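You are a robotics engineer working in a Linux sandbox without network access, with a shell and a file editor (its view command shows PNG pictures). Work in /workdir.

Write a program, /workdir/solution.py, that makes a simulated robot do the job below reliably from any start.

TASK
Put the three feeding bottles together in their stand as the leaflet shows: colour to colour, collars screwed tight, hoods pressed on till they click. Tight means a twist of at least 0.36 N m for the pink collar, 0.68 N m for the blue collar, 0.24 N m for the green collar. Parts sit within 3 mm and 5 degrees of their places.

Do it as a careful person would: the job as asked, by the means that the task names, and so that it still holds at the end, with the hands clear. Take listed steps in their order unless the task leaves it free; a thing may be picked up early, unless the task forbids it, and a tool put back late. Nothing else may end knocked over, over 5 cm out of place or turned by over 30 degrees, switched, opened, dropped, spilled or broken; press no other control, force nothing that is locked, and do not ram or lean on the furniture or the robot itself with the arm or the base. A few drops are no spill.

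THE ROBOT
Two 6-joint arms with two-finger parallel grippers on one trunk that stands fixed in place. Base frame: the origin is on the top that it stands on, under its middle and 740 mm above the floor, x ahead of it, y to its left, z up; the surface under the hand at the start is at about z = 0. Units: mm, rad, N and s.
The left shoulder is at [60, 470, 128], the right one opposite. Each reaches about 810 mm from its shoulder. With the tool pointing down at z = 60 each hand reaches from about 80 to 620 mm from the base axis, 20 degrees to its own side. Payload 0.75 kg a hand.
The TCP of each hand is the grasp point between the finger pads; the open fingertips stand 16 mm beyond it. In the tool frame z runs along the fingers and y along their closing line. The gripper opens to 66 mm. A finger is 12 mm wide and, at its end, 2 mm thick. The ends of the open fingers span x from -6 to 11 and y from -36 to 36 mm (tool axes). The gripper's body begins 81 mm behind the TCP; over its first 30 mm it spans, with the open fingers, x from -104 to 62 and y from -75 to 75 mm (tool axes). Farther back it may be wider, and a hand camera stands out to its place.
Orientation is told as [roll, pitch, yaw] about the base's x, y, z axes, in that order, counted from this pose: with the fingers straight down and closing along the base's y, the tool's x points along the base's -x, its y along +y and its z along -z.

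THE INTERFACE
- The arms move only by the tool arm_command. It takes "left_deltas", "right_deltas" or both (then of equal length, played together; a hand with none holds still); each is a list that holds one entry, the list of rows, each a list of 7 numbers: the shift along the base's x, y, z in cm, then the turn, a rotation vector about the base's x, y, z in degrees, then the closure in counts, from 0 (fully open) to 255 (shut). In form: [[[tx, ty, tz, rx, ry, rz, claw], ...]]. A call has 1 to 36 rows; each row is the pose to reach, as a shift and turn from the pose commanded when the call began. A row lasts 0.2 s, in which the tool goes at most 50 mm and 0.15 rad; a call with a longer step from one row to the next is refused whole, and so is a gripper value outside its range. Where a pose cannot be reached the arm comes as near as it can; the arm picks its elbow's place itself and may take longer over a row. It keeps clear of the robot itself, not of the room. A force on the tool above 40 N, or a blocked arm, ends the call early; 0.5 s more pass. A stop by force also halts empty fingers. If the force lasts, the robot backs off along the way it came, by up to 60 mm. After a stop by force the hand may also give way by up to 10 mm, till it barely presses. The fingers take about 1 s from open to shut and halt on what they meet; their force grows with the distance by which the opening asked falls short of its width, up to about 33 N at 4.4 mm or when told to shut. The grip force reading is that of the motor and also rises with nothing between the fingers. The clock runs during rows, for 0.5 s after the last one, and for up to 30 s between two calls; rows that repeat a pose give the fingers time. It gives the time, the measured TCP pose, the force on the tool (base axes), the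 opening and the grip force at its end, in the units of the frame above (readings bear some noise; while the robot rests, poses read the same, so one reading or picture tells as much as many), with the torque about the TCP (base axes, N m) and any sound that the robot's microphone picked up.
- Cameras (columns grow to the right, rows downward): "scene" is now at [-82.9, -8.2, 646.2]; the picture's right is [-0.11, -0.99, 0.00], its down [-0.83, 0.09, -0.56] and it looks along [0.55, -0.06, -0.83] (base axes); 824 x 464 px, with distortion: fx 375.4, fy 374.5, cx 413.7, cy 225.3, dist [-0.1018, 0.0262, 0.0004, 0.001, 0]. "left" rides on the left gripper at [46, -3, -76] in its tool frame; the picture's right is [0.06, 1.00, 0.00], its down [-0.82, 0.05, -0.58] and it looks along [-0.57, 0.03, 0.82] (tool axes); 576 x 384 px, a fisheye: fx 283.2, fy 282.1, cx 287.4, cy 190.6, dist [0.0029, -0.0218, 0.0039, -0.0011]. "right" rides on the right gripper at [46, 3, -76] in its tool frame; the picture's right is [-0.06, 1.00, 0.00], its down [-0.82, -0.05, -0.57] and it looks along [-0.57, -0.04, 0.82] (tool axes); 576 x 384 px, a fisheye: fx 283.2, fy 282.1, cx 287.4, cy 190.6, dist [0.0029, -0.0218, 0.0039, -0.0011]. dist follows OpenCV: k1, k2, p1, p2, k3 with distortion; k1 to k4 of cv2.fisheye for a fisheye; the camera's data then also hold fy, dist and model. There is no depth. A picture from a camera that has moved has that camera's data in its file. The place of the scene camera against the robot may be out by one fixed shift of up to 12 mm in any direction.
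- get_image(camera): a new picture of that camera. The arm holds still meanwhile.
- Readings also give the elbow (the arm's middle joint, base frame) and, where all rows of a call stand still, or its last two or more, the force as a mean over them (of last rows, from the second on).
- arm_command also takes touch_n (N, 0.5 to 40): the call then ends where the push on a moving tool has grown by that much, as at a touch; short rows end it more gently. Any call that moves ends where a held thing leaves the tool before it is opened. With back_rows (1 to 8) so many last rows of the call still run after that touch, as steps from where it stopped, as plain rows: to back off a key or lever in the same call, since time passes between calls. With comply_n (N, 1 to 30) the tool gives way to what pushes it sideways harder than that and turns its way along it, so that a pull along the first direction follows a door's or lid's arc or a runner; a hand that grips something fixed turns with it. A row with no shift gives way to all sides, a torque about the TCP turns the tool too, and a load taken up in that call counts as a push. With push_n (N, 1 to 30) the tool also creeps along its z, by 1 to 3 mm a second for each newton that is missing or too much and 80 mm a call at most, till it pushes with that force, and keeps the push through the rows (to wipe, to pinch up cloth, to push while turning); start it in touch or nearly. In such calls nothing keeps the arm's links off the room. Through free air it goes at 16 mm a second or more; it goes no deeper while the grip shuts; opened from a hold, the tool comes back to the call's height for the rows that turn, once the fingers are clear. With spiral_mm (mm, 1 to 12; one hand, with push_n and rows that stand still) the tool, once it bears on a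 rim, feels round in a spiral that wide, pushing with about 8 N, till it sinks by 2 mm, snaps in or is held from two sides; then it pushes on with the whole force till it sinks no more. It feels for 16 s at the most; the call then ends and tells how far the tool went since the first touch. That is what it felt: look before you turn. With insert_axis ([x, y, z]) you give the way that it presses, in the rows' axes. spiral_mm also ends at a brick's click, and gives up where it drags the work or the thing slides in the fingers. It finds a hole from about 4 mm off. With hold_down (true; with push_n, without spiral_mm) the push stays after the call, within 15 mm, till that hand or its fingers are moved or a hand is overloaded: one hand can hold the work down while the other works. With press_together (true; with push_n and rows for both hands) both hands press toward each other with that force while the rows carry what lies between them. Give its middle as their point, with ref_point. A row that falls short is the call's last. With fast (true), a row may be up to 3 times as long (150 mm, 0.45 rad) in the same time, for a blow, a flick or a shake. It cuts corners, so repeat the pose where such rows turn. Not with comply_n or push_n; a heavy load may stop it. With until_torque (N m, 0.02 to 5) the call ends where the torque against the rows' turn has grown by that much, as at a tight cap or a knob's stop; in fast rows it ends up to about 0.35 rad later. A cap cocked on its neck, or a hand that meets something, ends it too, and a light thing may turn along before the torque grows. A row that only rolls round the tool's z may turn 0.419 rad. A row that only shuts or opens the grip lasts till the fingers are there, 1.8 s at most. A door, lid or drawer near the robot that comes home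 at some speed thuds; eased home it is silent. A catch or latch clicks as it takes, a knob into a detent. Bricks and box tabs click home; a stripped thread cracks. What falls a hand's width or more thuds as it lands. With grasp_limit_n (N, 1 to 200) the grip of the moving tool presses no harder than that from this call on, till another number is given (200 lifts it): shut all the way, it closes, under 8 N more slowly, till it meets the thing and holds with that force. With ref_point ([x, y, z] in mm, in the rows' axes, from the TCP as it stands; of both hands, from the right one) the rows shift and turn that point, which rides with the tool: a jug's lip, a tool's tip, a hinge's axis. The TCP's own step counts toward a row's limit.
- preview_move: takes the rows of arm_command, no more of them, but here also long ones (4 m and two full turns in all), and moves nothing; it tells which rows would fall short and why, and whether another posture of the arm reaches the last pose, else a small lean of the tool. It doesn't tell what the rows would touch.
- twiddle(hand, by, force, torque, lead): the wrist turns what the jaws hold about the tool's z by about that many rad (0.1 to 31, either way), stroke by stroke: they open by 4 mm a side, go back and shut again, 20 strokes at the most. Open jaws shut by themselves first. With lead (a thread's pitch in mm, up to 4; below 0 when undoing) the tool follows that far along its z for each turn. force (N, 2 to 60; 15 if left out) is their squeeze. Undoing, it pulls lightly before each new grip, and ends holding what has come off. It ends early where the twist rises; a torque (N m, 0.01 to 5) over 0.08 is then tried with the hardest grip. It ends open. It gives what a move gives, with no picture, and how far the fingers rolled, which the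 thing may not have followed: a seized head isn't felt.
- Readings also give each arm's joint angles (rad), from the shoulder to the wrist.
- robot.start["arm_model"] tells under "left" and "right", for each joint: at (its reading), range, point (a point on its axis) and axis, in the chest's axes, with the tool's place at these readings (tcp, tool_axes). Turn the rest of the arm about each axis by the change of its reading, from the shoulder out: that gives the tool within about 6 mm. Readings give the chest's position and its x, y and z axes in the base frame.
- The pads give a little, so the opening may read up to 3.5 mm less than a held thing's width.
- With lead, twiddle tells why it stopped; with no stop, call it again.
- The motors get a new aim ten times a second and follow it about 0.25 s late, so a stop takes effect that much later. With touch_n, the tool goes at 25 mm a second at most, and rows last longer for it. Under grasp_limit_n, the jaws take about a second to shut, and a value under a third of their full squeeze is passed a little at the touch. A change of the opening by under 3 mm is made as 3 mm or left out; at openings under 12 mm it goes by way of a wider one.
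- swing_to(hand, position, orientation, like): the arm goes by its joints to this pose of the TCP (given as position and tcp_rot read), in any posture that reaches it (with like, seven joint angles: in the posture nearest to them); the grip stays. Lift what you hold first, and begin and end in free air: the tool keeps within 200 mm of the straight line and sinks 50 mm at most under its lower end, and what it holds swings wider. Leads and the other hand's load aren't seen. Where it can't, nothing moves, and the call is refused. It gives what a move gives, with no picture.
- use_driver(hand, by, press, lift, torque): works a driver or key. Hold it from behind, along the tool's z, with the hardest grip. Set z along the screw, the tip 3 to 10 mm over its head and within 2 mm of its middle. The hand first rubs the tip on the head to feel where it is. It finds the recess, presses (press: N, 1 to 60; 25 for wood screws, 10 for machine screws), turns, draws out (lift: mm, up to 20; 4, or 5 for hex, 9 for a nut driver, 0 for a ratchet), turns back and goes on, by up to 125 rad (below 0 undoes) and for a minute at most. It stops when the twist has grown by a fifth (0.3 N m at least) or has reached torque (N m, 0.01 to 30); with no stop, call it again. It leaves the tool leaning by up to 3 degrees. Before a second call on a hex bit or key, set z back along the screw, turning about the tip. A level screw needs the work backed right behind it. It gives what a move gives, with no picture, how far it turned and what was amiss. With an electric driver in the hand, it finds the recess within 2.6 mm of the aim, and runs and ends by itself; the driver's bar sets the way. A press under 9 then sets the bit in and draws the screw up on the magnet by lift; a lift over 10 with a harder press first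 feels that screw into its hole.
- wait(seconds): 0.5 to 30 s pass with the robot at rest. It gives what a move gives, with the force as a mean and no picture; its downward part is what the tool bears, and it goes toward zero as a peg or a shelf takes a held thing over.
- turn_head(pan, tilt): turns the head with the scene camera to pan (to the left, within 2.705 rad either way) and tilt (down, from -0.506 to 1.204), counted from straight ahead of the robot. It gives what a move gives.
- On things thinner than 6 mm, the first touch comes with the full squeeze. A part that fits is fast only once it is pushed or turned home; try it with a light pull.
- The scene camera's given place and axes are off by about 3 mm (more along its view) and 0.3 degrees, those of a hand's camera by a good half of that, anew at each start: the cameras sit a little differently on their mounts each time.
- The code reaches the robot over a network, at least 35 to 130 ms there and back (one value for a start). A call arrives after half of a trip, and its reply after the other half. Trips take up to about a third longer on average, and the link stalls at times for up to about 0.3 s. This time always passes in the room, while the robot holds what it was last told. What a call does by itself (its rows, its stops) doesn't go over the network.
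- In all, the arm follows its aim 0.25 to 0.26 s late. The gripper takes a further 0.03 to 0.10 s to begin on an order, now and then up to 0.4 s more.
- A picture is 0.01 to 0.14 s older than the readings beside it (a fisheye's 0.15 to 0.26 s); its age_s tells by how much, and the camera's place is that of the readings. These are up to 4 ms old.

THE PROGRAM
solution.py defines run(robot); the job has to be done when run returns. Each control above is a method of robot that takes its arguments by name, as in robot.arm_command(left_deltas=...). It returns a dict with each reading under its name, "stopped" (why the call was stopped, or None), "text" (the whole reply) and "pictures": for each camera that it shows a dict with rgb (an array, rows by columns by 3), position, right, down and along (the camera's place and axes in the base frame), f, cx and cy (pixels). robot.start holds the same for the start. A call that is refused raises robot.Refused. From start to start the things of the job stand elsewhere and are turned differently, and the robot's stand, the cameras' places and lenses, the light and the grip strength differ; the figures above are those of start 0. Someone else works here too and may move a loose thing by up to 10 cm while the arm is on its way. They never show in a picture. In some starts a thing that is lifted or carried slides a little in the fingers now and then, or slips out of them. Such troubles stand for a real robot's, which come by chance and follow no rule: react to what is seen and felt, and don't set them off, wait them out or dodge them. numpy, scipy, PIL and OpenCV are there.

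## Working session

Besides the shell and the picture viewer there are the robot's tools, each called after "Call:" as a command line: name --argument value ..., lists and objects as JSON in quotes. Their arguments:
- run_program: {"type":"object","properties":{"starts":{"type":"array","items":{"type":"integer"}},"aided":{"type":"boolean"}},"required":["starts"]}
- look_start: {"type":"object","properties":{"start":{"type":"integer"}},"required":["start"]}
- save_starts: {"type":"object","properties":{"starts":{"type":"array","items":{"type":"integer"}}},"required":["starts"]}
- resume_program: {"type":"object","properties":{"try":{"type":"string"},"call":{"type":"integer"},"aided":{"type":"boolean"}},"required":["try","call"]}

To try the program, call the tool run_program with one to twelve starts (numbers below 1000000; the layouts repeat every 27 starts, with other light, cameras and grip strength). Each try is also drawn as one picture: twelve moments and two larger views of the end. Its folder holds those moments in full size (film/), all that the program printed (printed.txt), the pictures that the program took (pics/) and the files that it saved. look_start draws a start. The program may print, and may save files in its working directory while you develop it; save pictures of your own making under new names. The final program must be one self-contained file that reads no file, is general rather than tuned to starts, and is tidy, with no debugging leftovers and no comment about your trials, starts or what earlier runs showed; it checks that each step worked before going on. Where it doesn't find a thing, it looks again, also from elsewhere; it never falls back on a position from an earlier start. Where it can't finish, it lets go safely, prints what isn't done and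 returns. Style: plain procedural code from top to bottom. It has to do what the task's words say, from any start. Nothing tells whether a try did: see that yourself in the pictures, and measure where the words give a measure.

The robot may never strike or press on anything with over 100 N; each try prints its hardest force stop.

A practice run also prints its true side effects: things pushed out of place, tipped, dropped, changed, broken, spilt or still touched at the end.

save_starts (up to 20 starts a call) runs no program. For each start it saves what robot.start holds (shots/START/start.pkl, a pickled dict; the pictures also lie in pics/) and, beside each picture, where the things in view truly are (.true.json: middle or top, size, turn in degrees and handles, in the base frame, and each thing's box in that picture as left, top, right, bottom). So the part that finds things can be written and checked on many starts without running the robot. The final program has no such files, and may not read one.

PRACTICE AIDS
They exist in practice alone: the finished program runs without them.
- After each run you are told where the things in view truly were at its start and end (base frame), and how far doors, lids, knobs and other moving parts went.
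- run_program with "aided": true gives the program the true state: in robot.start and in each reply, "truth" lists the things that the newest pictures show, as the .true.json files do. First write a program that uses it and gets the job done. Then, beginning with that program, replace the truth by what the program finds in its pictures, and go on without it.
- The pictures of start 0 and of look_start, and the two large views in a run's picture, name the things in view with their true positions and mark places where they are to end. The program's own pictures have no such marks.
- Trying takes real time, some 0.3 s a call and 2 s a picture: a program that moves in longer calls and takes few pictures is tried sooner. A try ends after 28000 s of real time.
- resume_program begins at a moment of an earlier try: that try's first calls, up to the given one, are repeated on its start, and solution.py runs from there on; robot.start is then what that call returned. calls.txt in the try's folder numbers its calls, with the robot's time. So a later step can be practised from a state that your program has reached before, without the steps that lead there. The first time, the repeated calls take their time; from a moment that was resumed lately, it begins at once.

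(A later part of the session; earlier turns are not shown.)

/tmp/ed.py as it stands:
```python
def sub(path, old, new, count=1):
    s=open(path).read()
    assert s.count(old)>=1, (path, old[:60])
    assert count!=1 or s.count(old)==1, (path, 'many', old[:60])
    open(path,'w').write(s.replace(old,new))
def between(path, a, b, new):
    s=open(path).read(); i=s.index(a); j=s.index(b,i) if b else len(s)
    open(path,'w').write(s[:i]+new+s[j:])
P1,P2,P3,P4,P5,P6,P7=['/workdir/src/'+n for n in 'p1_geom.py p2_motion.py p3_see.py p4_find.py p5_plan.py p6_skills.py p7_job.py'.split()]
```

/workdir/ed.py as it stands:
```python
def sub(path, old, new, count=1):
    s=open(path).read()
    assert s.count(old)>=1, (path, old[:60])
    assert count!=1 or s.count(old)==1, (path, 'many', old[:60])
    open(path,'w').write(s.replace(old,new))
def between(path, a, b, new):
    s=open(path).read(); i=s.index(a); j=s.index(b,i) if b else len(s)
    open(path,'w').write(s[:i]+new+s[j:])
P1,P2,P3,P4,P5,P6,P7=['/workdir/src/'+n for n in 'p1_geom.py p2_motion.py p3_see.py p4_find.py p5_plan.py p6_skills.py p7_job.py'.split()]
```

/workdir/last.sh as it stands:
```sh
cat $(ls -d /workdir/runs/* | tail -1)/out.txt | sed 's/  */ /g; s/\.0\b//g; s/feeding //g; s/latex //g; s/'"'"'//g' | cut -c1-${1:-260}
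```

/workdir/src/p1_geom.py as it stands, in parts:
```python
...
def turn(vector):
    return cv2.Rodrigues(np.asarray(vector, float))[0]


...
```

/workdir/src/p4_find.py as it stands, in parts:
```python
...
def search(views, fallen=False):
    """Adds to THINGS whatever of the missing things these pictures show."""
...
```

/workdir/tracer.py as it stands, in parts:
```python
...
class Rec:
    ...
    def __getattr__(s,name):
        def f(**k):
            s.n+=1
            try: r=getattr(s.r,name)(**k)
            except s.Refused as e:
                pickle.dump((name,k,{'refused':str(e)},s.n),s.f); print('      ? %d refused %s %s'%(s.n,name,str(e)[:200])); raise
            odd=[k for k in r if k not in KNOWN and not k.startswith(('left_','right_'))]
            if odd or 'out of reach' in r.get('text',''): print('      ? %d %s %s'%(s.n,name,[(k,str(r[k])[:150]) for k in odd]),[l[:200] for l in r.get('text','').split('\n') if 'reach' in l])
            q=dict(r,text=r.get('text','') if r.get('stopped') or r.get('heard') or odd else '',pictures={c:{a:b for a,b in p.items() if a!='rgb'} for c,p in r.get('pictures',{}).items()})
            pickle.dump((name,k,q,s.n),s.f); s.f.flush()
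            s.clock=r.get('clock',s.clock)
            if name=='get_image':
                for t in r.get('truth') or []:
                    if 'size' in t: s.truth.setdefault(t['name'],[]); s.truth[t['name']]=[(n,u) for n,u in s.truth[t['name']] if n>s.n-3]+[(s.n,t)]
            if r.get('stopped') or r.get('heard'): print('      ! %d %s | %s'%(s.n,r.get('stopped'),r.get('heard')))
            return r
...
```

```bash
cd /workdir; for s in 10 11 43 44 45 46 47 48 49 50 51 52; do echo "== $s"; awk '/^ *[0-9]+ +[0-9]+ /{n=$1} /Setback|      \?|      ! .*(force|left|block|slip|thud|crack)/{print n, $0}' runs/022_start$s/out.txt | sed 's/  */ /g' | cut -c1-150 | uniq -c -f1 | head -24; done
```

```text
== 10
      1 2 ? 4 arm_command [("left joints allow a turn about the tool's z of", '[2.967, -2.967]'), ("right joints allow a turn about the tool's z of", '[2.967,
      1 2 ? 5 get_image [('taken', '')] []
      1 2 ? 6 get_image [('taken', '')] []
      1 2 ? 7 get_image [('taken', '')] []
      1 2 ? 8 arm_command [("left joints allow a turn about the tool's z of", '[2.967, -2.967]'), ("right joints allow a turn about the tool's z of", '[2.094,
      1 2 ? 9 get_image [('taken', '')] []
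      1 2 ? 10 get_image [('taken', '')] []
      1 2 ? 11 get_image [('taken', '')] []
      1 2 ? 12 arm_command [("left joints allow a turn about the tool's z of", '[1.92, -4.014]'), ("right joints allow a turn about the tool's z of", '[2.793,
      1 2 ? 13 get_image [('taken', '')] []
      1 2 ? 14 get_image [('taken', '')] []
      1 2 ? 15 arm_command [("left joints allow a turn about the tool's z of", '[2.618, -3.316]'), ("right joints allow a turn about the tool's z of", '[1.92,
      1 2 ? 16 get_image [('taken', '')] []
      1 2 ? 17 get_image [('taken', '')] []
      1 2 ? 18 arm_command [("left joints allow a turn about the tool's z of", '[1.047, -4.887]'), ("right joints allow a turn about the tool's z of", '[2.967
      1 2 ? 19 get_image [('taken', '')] []
      1 2 ? 20 get_image [('taken', '')] []
      1 2 ? 21 arm_command [("left joints allow a turn about the tool's z of", '[1.396, -4.538]'), ("right joints allow a turn about the tool's z of", '[4.538
      1 2 ? 22 get_image [('taken', '')] []
      1 2 ? 23 get_image [('taken', '')] []
      1 2 ? 24 arm_command [("left joints allow a turn about the tool's z of", '[4.014, -1.92]'), ("right joints allow a turn about the tool's z of", '[4.887,
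      1 2 ? 25 get_image [('taken', '')] []
      1 2 ? 26 get_image [('taken', '')] []
      1 2 ? 27 arm_command [("left joints allow a turn about the tool's z of", '[3.142, -2.793]'), ("right joints allow a turn about the tool's z of", '[3.316
== 11
      1 2 ? 4 arm_command [("left joints allow a turn about the tool's z of", '[2.967, -2.967]'), ("right joints allow a turn about the tool's z of", '[2.967,
      1 2 ? 5 get_image [('taken', '')] []
      1 2 ? 6 get_image [('taken', '')] []
      1 2 ? 7 get_image [('taken', '')] []
      1 2 ? 8 arm_command [("left joints allow a turn about the tool's z of", '[2.967, -2.967]'), ("right joints allow a turn about the tool's z of", '[2.094,
      1 2 ? 9 get_image [('taken', '')] []
      1 2 ? 10 get_image [('taken', '')] []
      1 2 ? 11 get_image [('taken', '')] []
      1 2 ? 12 arm_command [("left joints allow a turn about the tool's z of", '[1.92, -4.014]'), ("right joints allow a turn about the tool's z of", '[2.793,
      1 2 ? 13 get_image [('taken', '')] []
      1 2 ? 14 get_image [('taken', '')] []
      1 2 ? 15 arm_command [("left joints allow a turn about the tool's z of", '[2.618, -3.316]'), ("right joints allow a turn about the tool's z of", '[1.92,
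      1 2 ? 16 get_image [('taken', '')] []
      1 2 ? 17 get_image [('taken', '')] []
      1 2 ? 18 arm_command [("left joints allow a turn about the tool's z of", '[1.047, -4.887]'), ("right joints allow a turn about the tool's z of", '[2.967
      1 2 ? 19 get_image [('taken', '')] []
      1 2 ? 20 get_image [('taken', '')] []
      1 2 ? 21 arm_command [("left joints allow a turn about the tool's z of", '[1.396, -4.538]'), ("right joints allow a turn about the tool's z of", '[4.538
      1 2 ? 22 get_image [('taken', '')] []
      1 2 ? 23 get_image [('taken', '')] []
      1 2 ? 24 arm_command [("left joints allow a turn about the tool's z of", '[4.014, -1.92]'), ("right joints allow a turn about the tool's z of", '[4.887,
      1 2 ? 25 get_image [('taken', '')] []
      1 2 ? 26 get_image [('taken', '')] []
      1 2 ? 27 arm_command [("left joints allow a turn about the tool's z of", '[3.142, -2.793]'), ("right joints allow a turn about the tool's z of", '[3.316
== 43
      1 2 ? 4 arm_command [("left joints allow a turn about the tool's z of", '[2.967, -2.967]'), ("right joints allow a turn about the tool's z of", '[2.967,
      1 2 ? 5 get_image [('taken', '')] []
      1 2 ? 6 get_image [('taken', '')] []
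      1 2 ? 7 get_image [('taken', '')] []
      1 2 ? 8 arm_command [("left joints allow a turn about the tool's z of", '[2.967, -2.967]'), ("right joints allow a turn about the tool's z of", '[2.094,
      1 2 ? 9 get_image [('taken', '')] []
      1 2 ? 10 get_image [('taken', '')] []
      1 2 ? 11 get_image [('taken', '')] []
      1 2 ? 12 arm_command [("left joints allow a turn about the tool's z of", '[1.92, -4.014]'), ("right joints allow a turn about the tool's z of", '[2.793,
      1 2 ? 13 get_image [('taken', '')] []
      1 2 ? 14 get_image [('taken', '')] []
      1 2 ? 15 arm_command [("left joints allow a turn about the tool's z of", '[2.618, -3.316]'), ("right joints allow a turn about the tool's z of", '[1.92,
      1 2 ? 16 get_image [('taken', '')] []
      1 2 ? 17 get_image [('taken', '')] []
      1 2 ? 18 arm_command [("left joints allow a turn about the tool's z of", '[1.047, -4.887]'), ("right joints allow a turn about the tool's z of", '[2.967
      1 2 ? 19 get_image [('taken', '')] []
      1 2 ? 20 get_image [('taken', '')] []
      1 2 ? 21 arm_command [("left joints allow a turn about the tool's z of", '[1.396, -4.538]'), ("right joints allow a turn about the tool's z of", '[4.538
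      1 2 ? 22 get_image [('taken', '')] []
      1 2 ? 23 get_image [('taken', '')] []
      1 2 ? 24 arm_command [("left joints allow a turn about the tool's z of", '[4.014, -1.92]'), ("right joints allow a turn about the tool's z of", '[4.887,
      1 2 ? 25 get_image [('taken', '')] []
      1 2 ? 26 get_image [('taken', '')] []
      1 2 ? 27 arm_command [("left joints allow a turn about the tool's z of", '[3.142, -2.793]'), ("right joints allow a turn about the tool's z of", '[3.316
== 44
      1 2 ? 4 arm_command [("left joints allow a turn about the tool's z of", '[2.967, -2.967]'), ("right joints allow a turn about the tool's z of", '[2.967,
      1 2 ? 5 get_image [('taken', '')] []
      1 2 ? 6 get_image [('taken', '')] []
      1 2 ? 7 get_image [('taken', '')] []
      1 2 ? 8 arm_command [("left joints allow a turn about the tool's z of", '[2.967, -2.967]'), ("right joints allow a turn about the tool's z of", '[2.094,
      1 2 ? 9 get_image [('taken', '')] []
      1 2 ? 10 get_image [('taken', '')] []
      1 2 ? 11 get_image [('taken', '')] []
      1 2 ? 12 arm_command [("left joints allow a turn about the tool's z of", '[1.92, -4.014]'), ("right joints allow a turn about the tool's z of", '[2.793,
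      1 2 ? 13 get_image [('taken', '')] []
      1 2 ? 14 get_image [('taken', '')] []
      1 2 ? 15 arm_command [("left joints allow a turn about the tool's z of", '[2.618, -3.316]'), ("right joints allow a turn about the tool's z of", '[1.92,
      1 2 ? 16 get_image [('taken', '')] []
      1 2 ? 17 get_image [('taken', '')] []
      1 2 ? 18 arm_command [("left joints allow a turn about the tool's z of", '[1.047, -4.887]'), ("right joints allow a turn about the tool's z of", '[2.967
      1 2 ? 19 get_image [('taken', '')] []
      1 2 ? 20 get_image [('taken', '')] []
      1 2 ? 21 arm_command [("left joints allow a turn about the tool's z of", '[1.396, -4.538]'), ("right joints allow a turn about the tool's z of", '[4.538
      1 2 ? 22 get_image [('taken', '')] []
      1 2 ? 23 get_image [('taken', '')] []
      1 2 ? 24 arm_command [("left joints allow a turn about the tool's z of", '[4.014, -1.92]'), ("right joints allow a turn about the tool's z of", '[4.887,
      1 2 ? 25 get_image [('taken', '')] []
      1 2 ? 26 get_image [('taken', '')] []
      1 2 ? 27 arm_command [("left joints allow a turn about the tool's z of", '[3.142, -2.793]'), ("right joints allow a turn about the tool's z of", '[3.316
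== 45
      1 2 ? 4 arm_command [("left joints allow a turn about the tool's z of", '[2.967, -2.967]'), ("right joints allow a turn about the tool's z of", '[2.967,
      1 2 ? 5 get_image [('taken', '')] []
      1 2 ? 6 get_image [('taken', '')] []
      1 2 ? 7 get_image [('taken', '')] []
      1 2 ? 8 arm_command [("left joints allow a turn about the tool's z of", '[2.967, -2.967]'), ("right joints allow a turn about the tool's z of", '[2.094,
      1 2 ? 9 get_image [('taken', '')] []
      1 2 ? 10 get_image [('taken', '')] []
      1 2 ? 11 get_image [('taken', '')] []
      1 2 ? 12 arm_command [("left joints allow a turn about the tool's z of", '[1.92, -4.014]'), ("right joints allow a turn about the tool's z of", '[2.793,
      1 2 ? 13 get_image [('taken', '')] []
      1 2 ? 14 get_image [('taken', '')] []
      1 2 ? 15 arm_command [("left joints allow a turn about the tool's z of", '[2.618, -3.316]'), ("right joints allow a turn about the tool's z of", '[1.92,
      1 2 ? 16 get_image [('taken', '')] []
      1 2 ? 17 get_image [('taken', '')] []
      1 2 ? 18 arm_command [("left joints allow a turn about the tool's z of", '[1.047, -4.887]'), ("right joints allow a turn about the tool's z of", '[2.967
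      1 2 ? 19 get_image [('taken', '')] []
      1 2 ? 20 get_image [('taken', '')] []
      1 2 ? 21 arm_command [("left joints allow a turn about the tool's z of", '[1.396, -4.538]'), ("right joints allow a turn about the tool's z of", '[4.538
      1 2 ? 22 get_image [('taken', '')] []
      1 2 ? 23 get_image [('taken', '')] []
      1 2 ? 24 arm_command [("left joints allow a turn about the tool's z of", '[4.014, -1.92]'), ("right joints allow a turn about the tool's z of", '[4.887,
      1 2 ? 25 get_image [('taken', '')] []
      1 2 ? 26 get_image [('taken', '')] []
      1 2 ? 27 arm_command [("left joints allow a turn about the tool's z of", '[3.142, -2.793]'), ("right joints allow a turn about the tool's z of", '[3.316
== 46
      1 2 ? 4 arm_command [("left joints allow a turn about the tool's z of", '[2.967, -2.967]'), ("right joints allow a turn about the tool's z of", '[2.967,
      1 2 ? 5 get_image [('taken', '')] []
      1 2 ? 6 get_image [('taken', '')] []
      1 2 ? 7 get_image [('taken', '')] []
      1 2 ? 8 arm_command [("left joints allow a turn about the tool's z of", '[2.967, -2.967]'), ("right joints allow a turn about the tool's z of", '[2.094,
      1 2 ? 9 get_image [('taken', '')] []
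      1 2 ? 10 get_image [('taken', '')] []
      1 2 ? 11 get_image [('taken', '')] []
      1 2 ? 12 arm_command [("left joints allow a turn about the tool's z of", '[1.92, -4.014]'), ("right joints allow a turn about the tool's z of", '[2.793,
      1 2 ? 13 get_image [('taken', '')] []
      1 2 ? 14 get_image [('taken', '')] []
      1 2 ? 15 arm_command [("left joints allow a turn about the tool's z of", '[2.618, -3.316]'), ("right joints allow a turn about the tool's z of", '[1.92,
      1 2 ? 16 get_image [('taken', '')] []
      1 2 ? 17 get_image [('taken', '')] []
      1 2 ? 18 arm_command [("left joints allow a turn about the tool's z of", '[1.047, -4.887]'), ("right joints allow a turn about the tool's z of", '[2.967
      1 2 ? 19 get_image [('taken', '')] []
      1 2 ? 20 get_image [('taken', '')] []
      1 2 ? 21 arm_command [("left joints allow a turn about the tool's z of", '[1.396, -4.538]'), ("right joints allow a turn about the tool's z of", '[4.538
      1 2 ? 22 get_image [('taken', '')] []
      1 2 ? 23 get_image [('taken', '')] []
      1 2 ? 24 arm_command [("left joints allow a turn about the tool's z of", '[4.014, -1.92]'), ("right joints allow a turn about the tool's z of", '[4.887,
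      1 2 ? 25 get_image [('taken', '')] []
      1 2 ? 26 get_image [('taken', '')] []
      1 2 ? 27 arm_command [("left joints allow a turn about the tool's z of", '[3.142, -2.793]'), ("right joints allow a turn about the tool's z of", '[3.316
== 47
      1 2 ? 4 arm_command [("left joints allow a turn about the tool's z of", '[2.967, -2.967]'), ("right joints allow a turn about the tool's z of", '[2.967,
      1 2 ? 5 get_image [('taken', '')] []
      1 2 ? 6 get_image [('taken', '')] []
      1 2 ? 7 get_image [('taken', '')] []
      1 2 ? 8 arm_command [("left joints allow a turn about the tool's z of", '[2.967, -2.967]'), ("right joints allow a turn about the tool's z of", '[2.094,
      1 2 ? 9 get_image [('taken', '')] []
      1 2 ? 10 get_image [('taken', '')] []
      1 2 ? 11 get_image [('taken', '')] []
      1 2 ? 12 arm_command [("left joints allow a turn about the tool's z of", '[1.92, -4.014]'), ("right joints allow a turn about the tool's z of", '[2.793,
      1 2 ? 13 get_image [('taken', '')] []
      1 2 ? 14 get_image [('taken', '')] []
      1 2 ? 15 arm_command [("left joints allow a turn about the tool's z of", '[2.618, -3.316]'), ("right joints allow a turn about the tool's z of", '[1.92,
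      1 2 ? 16 get_image [('taken', '')] []
      1 2 ? 17 get_image [('taken', '')] []
      1 2 ? 18 arm_command [("left joints allow a turn about the tool's z of", '[1.047, -4.887]'), ("right joints allow a turn about the tool's z of", '[2.967
      1 2 ? 19 get_image [('taken', '')] []
      1 2 ? 20 get_image [('taken', '')] []
      1 2 ? 21 arm_command [("left joints allow a turn about the tool's z of", '[1.396, -4.538]'), ("right joints allow a turn about the tool's z of", '[4.538
      1 2 ? 22 get_image [('taken', '')] []
      1 2 ? 23 get_image [('taken', '')] []
      1 2 ? 24 arm_command [("left joints allow a turn about the tool's z of", '[4.014, -1.92]'), ("right joints allow a turn about the tool's z of", '[4.887,
      1 2 ? 25 get_image [('taken', '')] []
      1 2 ? 26 get_image [('taken', '')] []
      1 2 ? 27 arm_command [("left joints allow a turn about the tool's z of", '[3.142, -2.793]'), ("right joints allow a turn about the tool's z of", '[3.316
== 48
      1 2 ? 4 arm_command [("left joints allow a turn about the tool's z of", '[2.967, -2.967]'), ("right joints allow a turn about the tool's z of", '[2.967,
      1 2 ? 5 get_image [('taken', '')] []
      1 2 ? 6 get_image [('taken', '')] []
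      1 2 ? 7 get_image [('taken', '')] []
      1 2 ? 8 arm_command [("left joints allow a turn about the tool's z of", '[2.967, -2.967]'), ("right joints allow a turn about the tool's z of", '[2.094,
      1 2 ? 9 get_image [('taken', '')] []
      1 2 ? 10 get_image [('taken', '')] []
      1 2 ? 11 get_image [('taken', '')] []
      1 2 ? 12 arm_command [("left joints allow a turn about the tool's z of", '[1.92, -4.014]'), ("right joints allow a turn about the tool's z of", '[2.793,
      1 2 ? 13 get_image [('taken', '')] []
      1 2 ? 14 get_image [('taken', '')] []
      1 2 ? 15 arm_command [("left joints allow a turn about the tool's z of", '[2.618, -3.316]'), ("right joints allow a turn about the tool's z of", '[1.92,
      1 2 ? 16 get_image [('taken', '')] []
      1 2 ? 17 get_image [('taken', '')] []
      1 2 ? 18 arm_command [("left joints allow a turn about the tool's z of", '[1.047, -4.887]'), ("right joints allow a turn about the tool's z of", '[2.967
      1 2 ? 19 get_image [('taken', '')] []
      1 2 ? 20 get_image [('taken', '')] []
      1 2 ? 21 arm_command [("left joints allow a turn about the tool's z of", '[1.396, -4.538]'), ("right joints allow a turn about the tool's z of", '[4.538
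      1 2 ? 22 get_image [('taken', '')] []
      1 2 ? 23 get_image [('taken', '')] []
      1 2 ? 24 arm_command [("left joints allow a turn about the tool's z of", '[4.014, -1.92]'), ("right joints allow a turn about the tool's z of", '[4.887,
      1 2 ? 25 get_image [('taken', '')] []
      1 2 ? 26 get_image [('taken', '')] []
      1 2 ? 27 arm_command [("left joints allow a turn about the tool's z of", '[3.142, -2.793]'), ("right joints allow a turn about the tool's z of", '[3.316
== 49
      1 2 ? 4 arm_command [("left joints allow a turn about the tool's z of", '[2.967, -2.967]'), ("right joints allow a turn about the tool's z of", '[2.967,
      1 2 ? 5 get_image [('taken', '')] []
      1 2 ? 6 get_image [('taken', '')] []
      1 2 ? 7 get_image [('taken', '')] []
      1 2 ? 8 arm_command [("left joints allow a turn about the tool's z of", '[2.967, -2.967]'), ("right joints allow a turn about the tool's z of", '[2.094,
      1 2 ? 9 get_image [('taken', '')] []
      1 2 ? 10 get_image [('taken', '')] []
      1 2 ? 11 get_image [('taken', '')] []
      1 2 ? 12 arm_command [("left joints allow a turn about the tool's z of", '[1.92, -4.014]'), ("right joints allow a turn about the tool's z of", '[2.793,
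      1 2 ? 13 get_image [('taken', '')] []
      1 2 ? 14 get_image [('taken', '')] []
      1 2 ? 15 arm_command [("left joints allow a turn about the tool's z of", '[2.618, -3.316]'), ("right joints allow a turn about the tool's z of", '[1.92,
      1 2 ? 16 get_image [('taken', '')] []
      1 2 ? 17 get_image [('taken', '')] []
      1 2 ? 18 arm_command [("left joints allow a turn about the tool's z of", '[1.047, -4.887]'), ("right joints allow a turn about the tool's z of", '[2.967
      1 2 ? 19 get_image [('taken', '')] []
      1 2 ? 20 get_image [('taken', '')] []
      1 2 ? 21 arm_command [("left joints allow a turn about the tool's z of", '[1.396, -4.538]'), ("right joints allow a turn about the tool's z of", '[4.538
      1 2 ? 22 get_image [('taken', '')] []
      1 2 ? 23 get_image [('taken', '')] []
      1 2 ? 24 arm_command [("left joints allow a turn about the tool's z of", '[4.014, -1.92]'), ("right joints allow a turn about the tool's z of", '[4.887,
      1 2 ? 25 get_image [('taken', '')] []
      1 2 ? 26 get_image [('taken', '')] []
      1 2 ? 27 arm_command [("left joints allow a turn about the tool's z of", '[3.142, -2.793]'), ("right joints allow a turn about the tool's z of", '[3.316
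== 50
      1 2 ? 4 arm_command [("left joints allow a turn about the tool's z of", '[2.967, -2.967]'), ("right joints allow a turn about the tool's z of", '[2.967,
      1 2 ? 5 get_image [('taken', '')] []
      1 2 ? 6 get_image [('taken', '')] []
      1 2 ? 7 get_image [('taken', '')] []
      1 2 ? 8 arm_command [("left joints allow a turn about the tool's z of", '[2.967, -2.967]'), ("right joints allow a turn about the tool's z of", '[2.094,
      1 2 ? 9 get_image [('taken', '')] []
      1 2 ? 10 get_image [('taken', '')] []
      1 2 ? 11 get_image [('taken', '')] []
      1 2 ? 12 arm_command [("left joints allow a turn about the tool's z of", '[1.92, -4.014]'), ("right joints allow a turn about the tool's z of", '[2.793,
      1 2 ? 13 get_image [('taken', '')] []
      1 2 ? 14 get_image [('taken', '')] []
      1 2 ? 15 arm_command [("left joints allow a turn about the tool's z of", '[2.618, -3.316]'), ("right joints allow a turn about the tool's z of", '[1.92,
      1 2 ? 16 get_image [('taken', '')] []
      1 2 ? 17 get_image [('taken', '')] []
      1 2 ? 18 arm_command [("left joints allow a turn about the tool's z of", '[1.047, -4.887]'), ("right joints allow a turn about the tool's z of", '[2.967
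      1 2 ? 19 get_image [('taken', '')] []
      1 2 ? 20 get_image [('taken', '')] []
      1 2 ? 21 arm_command [("left joints allow a turn about the tool's z of", '[1.396, -4.538]'), ("right joints allow a turn about the tool's z of", '[4.538
      1 2 ? 22 get_image [('taken', '')] []
      1 2 ? 23 get_image [('taken', '')] []
      1 2 ? 24 arm_command [("left joints allow a turn about the tool's z of", '[4.014, -1.92]'), ("right joints allow a turn about the tool's z of", '[4.887,
      1 2 ? 25 get_image [('taken', '')] []
      1 2 ? 26 get_image [('taken', '')] []
      1 2 ? 27 arm_command [("left joints allow a turn about the tool's z of", '[3.142, -2.793]'), ("right joints allow a turn about the tool's z of", '[3.316
== 51
      1 2 ? 4 arm_command [("left joints allow a turn about the tool's z of", '[2.967, -2.967]'), ("right joints allow a turn about the tool's z of", '[2.967,
      1 2 ? 5 get_image [('taken', '')] []
      1 2 ? 6 get_image [('taken', '')] []
      1 2 ? 7 get_image [('taken', '')] []
      1 2 ? 8 arm_command [("left joints allow a turn about the tool's z of", '[2.967, -2.967]'), ("right joints allow a turn about the tool's z of", '[2.094,
      1 2 ? 9 get_image [('taken', '')] []
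      1 2 ? 10 get_image [('taken', '')] []
      1 2 ? 11 get_image [('taken', '')] []
      1 2 ? 12 arm_command [("left joints allow a turn about the tool's z of", '[1.92, -4.014]'), ("right joints allow a turn about the tool's z of", '[2.793,
      1 2 ? 13 get_image [('taken', '')] []
      1 2 ? 14 get_image [('taken', '')] []
      1 2 ? 15 arm_command [("left joints allow a turn about the tool's z of", '[2.618, -3.316]'), ("right joints allow a turn about the tool's z of", '[1.92,
      1 2 ? 16 get_image [('taken', '')] []
      1 2 ? 17 get_image [('taken', '')] []
      1 2 ? 18 arm_command [("left joints allow a turn about the tool's z of", '[1.047, -4.887]'), ("right joints allow a turn about the tool's z of", '[2.967
      1 2 ? 19 get_image [('taken', '')] []
      1 2 ? 20 get_image [('taken', '')] []
      1 2 ? 21 arm_command [("left joints allow a turn about the tool's z of", '[1.396, -4.538]'), ("right joints allow a turn about the tool's z of", '[4.538
      1 2 ? 22 get_image [('taken', '')] []
      1 2 ? 23 get_image [('taken', '')] []
      1 2 ? 24 arm_command [("left joints allow a turn about the tool's z of", '[4.014, -1.92]'), ("right joints allow a turn about the tool's z of", '[4.887,
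      1 2 ? 25 get_image [('taken', '')] []
      1 2 ? 26 get_image [('taken', '')] []
      1 2 ? 27 arm_command [("left joints allow a turn about the tool's z of", '[3.142, -2.793]'), ("right joints allow a turn about the tool's z of", '[3.316
== 52
      1 2 ? 4 arm_command [("left joints allow a turn about the tool's z of", '[2.967, -2.967]'), ("right joints allow a turn about the tool's z of", '[2.967,
      1 2 ? 5 get_image [('taken', '')] []
      1 2 ? 6 get_image [('taken', '')] []
      1 2 ? 7 get_image [('taken', '')] []
      1 2 ? 8 arm_command [("left joints allow a turn about the tool's z of", '[2.967, -2.967]'), ("right joints allow a turn about the tool's z of", '[2.094,
      1 2 ? 9 get_image [('taken', '')] []
      1 2 ? 10 get_image [('taken', '')] []
      1 2 ? 11 get_image [('taken', '')] []
      1 2 ? 12 arm_command [("left joints allow a turn about the tool's z of", '[1.92, -4.014]'), ("right joints allow a turn about the tool's z of", '[2.793,
      1 2 ? 13 get_image [('taken', '')] []
      1 2 ? 14 get_image [('taken', '')] []
      1 2 ? 15 arm_command [("left joints allow a turn about the tool's z of", '[2.618, -3.316]'), ("right joints allow a turn about the tool's z of", '[1.92,
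      1 2 ? 16 get_image [('taken', '')] []
      1 2 ? 17 get_image [('taken', '')] []
      1 2 ? 18 arm_command [("left joints allow a turn about the tool's z of", '[1.047, -4.887]'), ("right joints allow a turn about the tool's z of", '[2.967
      1 2 ? 19 get_image [('taken', '')] []
      1 2 ? 20 get_image [('taken', '')] []
      1 2 ? 21 arm_command [("left joints allow a turn about the tool's z of", '[1.396, -4.538]'), ("right joints allow a turn about the tool's z of", '[4.538
      1 2 ? 22 get_image [('taken', '')] []
      1 2 ? 23 get_image [('taken', '')] []
      1 2 ? 24 arm_command [("left joints allow a turn about the tool's z of", '[4.014, -1.92]'), ("right joints allow a turn about the tool's z of", '[4.887,
      1 2 ? 25 get_image [('taken', '')] []
      1 2 ? 26 get_image [('taken', '')] []
      1 2 ? 27 arm_command [("left joints allow a turn about the tool's z of", '[3.142, -2.793]'), ("right joints allow a turn about the tool's z of", '[3.316
```

```bash
cd /workdir; python3 - <<'EOF'
import glob,re,collections
C=collections.Counter()
for f in glob.glob('runs/022_*/out.txt'):
    out=[]
    for l in open(f):
        if l.startswith('      ? '):
            l=re.sub(r'''\("(left|right) joints allow a turn[^)]*\),? ?|\('taken', ''\),? ?''','',l)
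            if re.search(r'\[\] \[\]$',l.strip()): continue
            C[re.sub(r'[-\d.]+','N',l.strip())[:200]]+=1
        out.append(l)
    open(f,'w').write(''.join(out))
for k,v in C.most_common(14): print(v,k)
from ed import *
sub('tracer.py',"not k.startswith(('left_','right_'))]","not k.startswith(('left_','right_','taken','left joints allow','right joints allow'))]")
EOF
```

```text
290 ? N arm_command [('stops so far', 'N, the hardest at N N')] []
29 ? N arm_command [('right hand out of reach, approached as far as the arm can', "row N (row N: the arm would meet the robot's body; short by N mm and N rad)"), ] ["right hand out of reach, approached a
28 ? N arm_command [('stopped in row N (right hand)', 'the torque grew by the amount asked; the commanded pose is now the measured one')] []
21 ? N refused swing_to it found no way there; nothing moved
10 ? N swing_to [('stops so far', 'N, the hardest at N N')] []
5 ? N arm_command [('stopped in row N (left hand)', 'the torque grew by the amount asked; the commanded pose is now the measured one')] []
3 ? N arm_command [('stops so far', 'N, the hardest at N N'), ('stopped in row N (left hand)', 'the force on the tool passed its limit at N N (the readings are from after the stop); the commanded pose i
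3 ? N arm_command [('stops so far', 'N, the hardest at N N'), ('stopped in row N (right hand)', 'the force on the tool passed its limit at N N (the readings are from after the stop); the commanded pose 
2 ? N arm_command [('stopped in row N (right hand)', 'the held thing left the tool; the commanded pose is now the measured one')] []
1 ? N arm_command [('right hand out of reach, approached as far as the arm can', "row N (row N: the arm can't take that pose from this posture; short by N mm and N rad)"), ] ["right hand out of reach, a
```

```bash
cd /workdir; ls; ls runs | tail -30; wc -l src/*; for s in 10 11 43 44 45 46 47 48 49 50 51 52; do echo "== $s"; grep -i "setback" runs/022_start$s/out.txt | cut -c1-170 | head -14; done
```

```text
__pycache__
build.sh
cal.pkl
cal.py
calib.pkl
camlib.py
dev.py
ed.py
errfit.py
exp.py
exp1.py
fake.py
ins.py
kin.py
last.sh
layouts.txt
lg.sh
lib.py
mkcal.py
moved.py
pics
poses.pkl
prof.py
replay.py
runs
shots
show.py
smoke.py
solution.py
src
src_020
st1.pkl
st2.pkl
st3.pkl
start0
study.py
t1.py
t10.py
t11.py
t12.py
t13.py
t2.py
t20.py
t21.py
t22.py
t23.py
t24.py
t25.py
t26.py
t27.py
t3.py
t4.py
t5.py
t6.py
t7.py
t8.py
t9.py
tp.py
tracer.py
tv.py
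v
vis.py
why.py
018_start23
018_start26
018_start4
018_start5
018_start9
019_start13
019_start40
020_start0
020_start1
020_start2
020_start3
020_start4
020_start5
020_start6
020_start7
020_start8
020_start9
021_start1
022_start10
022_start11
022_start43
022_start44
022_start45
022_start46
022_start47
022_start48
022_start49
022_start50
022_start51
022_start52
   178 src/p1_geom.py
   182 src/p2_motion.py
   389 src/p3_see.py
   228 src/p4_find.py
   377 src/p5_plan.py
   607 src/p6_skills.py
   191 src/p7_job.py
  2152 total
== 10
Setback: the blue hood doesn't go into its seat
== 11
== 43
Setback: the right hand didn't get hold of the collar
== 44
Setback: can't see how the blue bottle sits in the hand
Setback: can't bring the bottle to its place
== 45
Setback: stopped in row 7 (right hand): the held thing left the tool; the commanded pose is now the measured one
Setback: the blue hood hasn't clicked
== 46
Setback: the pink collar needs another grip
Setback: can't see how the pink bottle sits in the hand
Setback: can't see how the pink bottle sits in the hand
Setback: can't see how the pink bottle sits in the hand
Setback: can't see how the pink bottle sits in the hand
Setback: can't see how the pink bottle sits in the hand
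Setback: can't see how the pink bottle sits in the hand
Setback: can't see how the pink bottle sits in the hand
Setback: the left hand didn't get hold of the collar
Setback: the blue collar needs another grip
Setback: the blue collar needs another grip
Setback: the blue collar isn't where it was
Setback: the left hand didn't get hold of the collar
== 47
Setback: stopped in row 6 (right hand): the held thing left the tool; the commanded pose is now the measured one
Setback: the latex teat doesn't sit right
Setback: the latex teat needs another grip
Setback: out of reach
Setback: the latex teat needs another grip
Setback: the latex teat needs another grip
Setback: the green hood doesn't go into its seat
== 48
Setback: the blue bottle needs another grip
Setback: can't see how the blue bottle sits in the hand
Setback: can't see how the blue bottle sits in the hand
Setback: can't see how the blue bottle sits in the hand
Setback: can't see how the blue bottle sits in the hand
Setback: the blue bottle needs another grip
Setback: the latex teat isn't on its seat
Setback: the right hand didn't get hold of the collar
Setback: the blue hood hasn't clicked
== 49
Setback: the blue bottle needs another grip
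Setback: the blue bottle needs another grip
Setback: can't see how the blue bottle sits in the hand
Setback: the blue bottle isn't where it was
Setback: can't see how the blue bottle sits in the hand
Setback: the green hood doesn't go into its seat
Setback: the green hood doesn't go into its seat
Setback: the green hood doesn't go into its seat
Setback: the green hood doesn't go into its seat
Setback: the green hood doesn't go into its seat
== 50
Setback: the blue hood hasn't clicked
Setback: something is in the right hand's way
Setback: the right hand didn't get hold of the hood
Setback: the right hand didn't get hold of the hood
Setback: the right hand didn't get hold of the hood
Setback: the right hand didn't get hold of the hood
Setback: the right hand didn't get hold of the hood
Setback: the right hand didn't get hold of the hood
Setback: the right hand didn't get hold of the hood
Setback: the right hand didn't get hold of the hood
Setback: the right hand didn't get hold of the hood
Setback: the right hand didn't get hold of the hood
Setback: the right hand didn't get hold of the hood
Setback: the right hand didn't get hold of the hood
== 51
Setback: no room to screw the blue collar
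Setback: no room to screw the blue collar
Setback: no room to screw the blue collar
Setback: no room to screw the blue collar
Setback: no room to screw the blue collar
Setback: no room to screw the blue collar
Setback: no room to screw the blue collar
Setback: the green hood hasn't clicked
Setback: the green hood hasn't clicked
Setback: the green hood hasn't clicked
Setback: no room to screw the blue collar
Setback: no room to screw the blue collar
Setback: no room to screw the blue collar
Setback: no room to screw the blue collar
== 52
Setback: out of reach
Setback: out of reach
Setback: out of reach
Setback: out of reach
Setback: out of reach
Setback: out of reach
Setback: out of reach
Setback: out of reach
Setback: out of reach
Setback: out of reach
Setback: out of reach
Setback: out of reach
Setback: out of reach
Setback: out of reach
```

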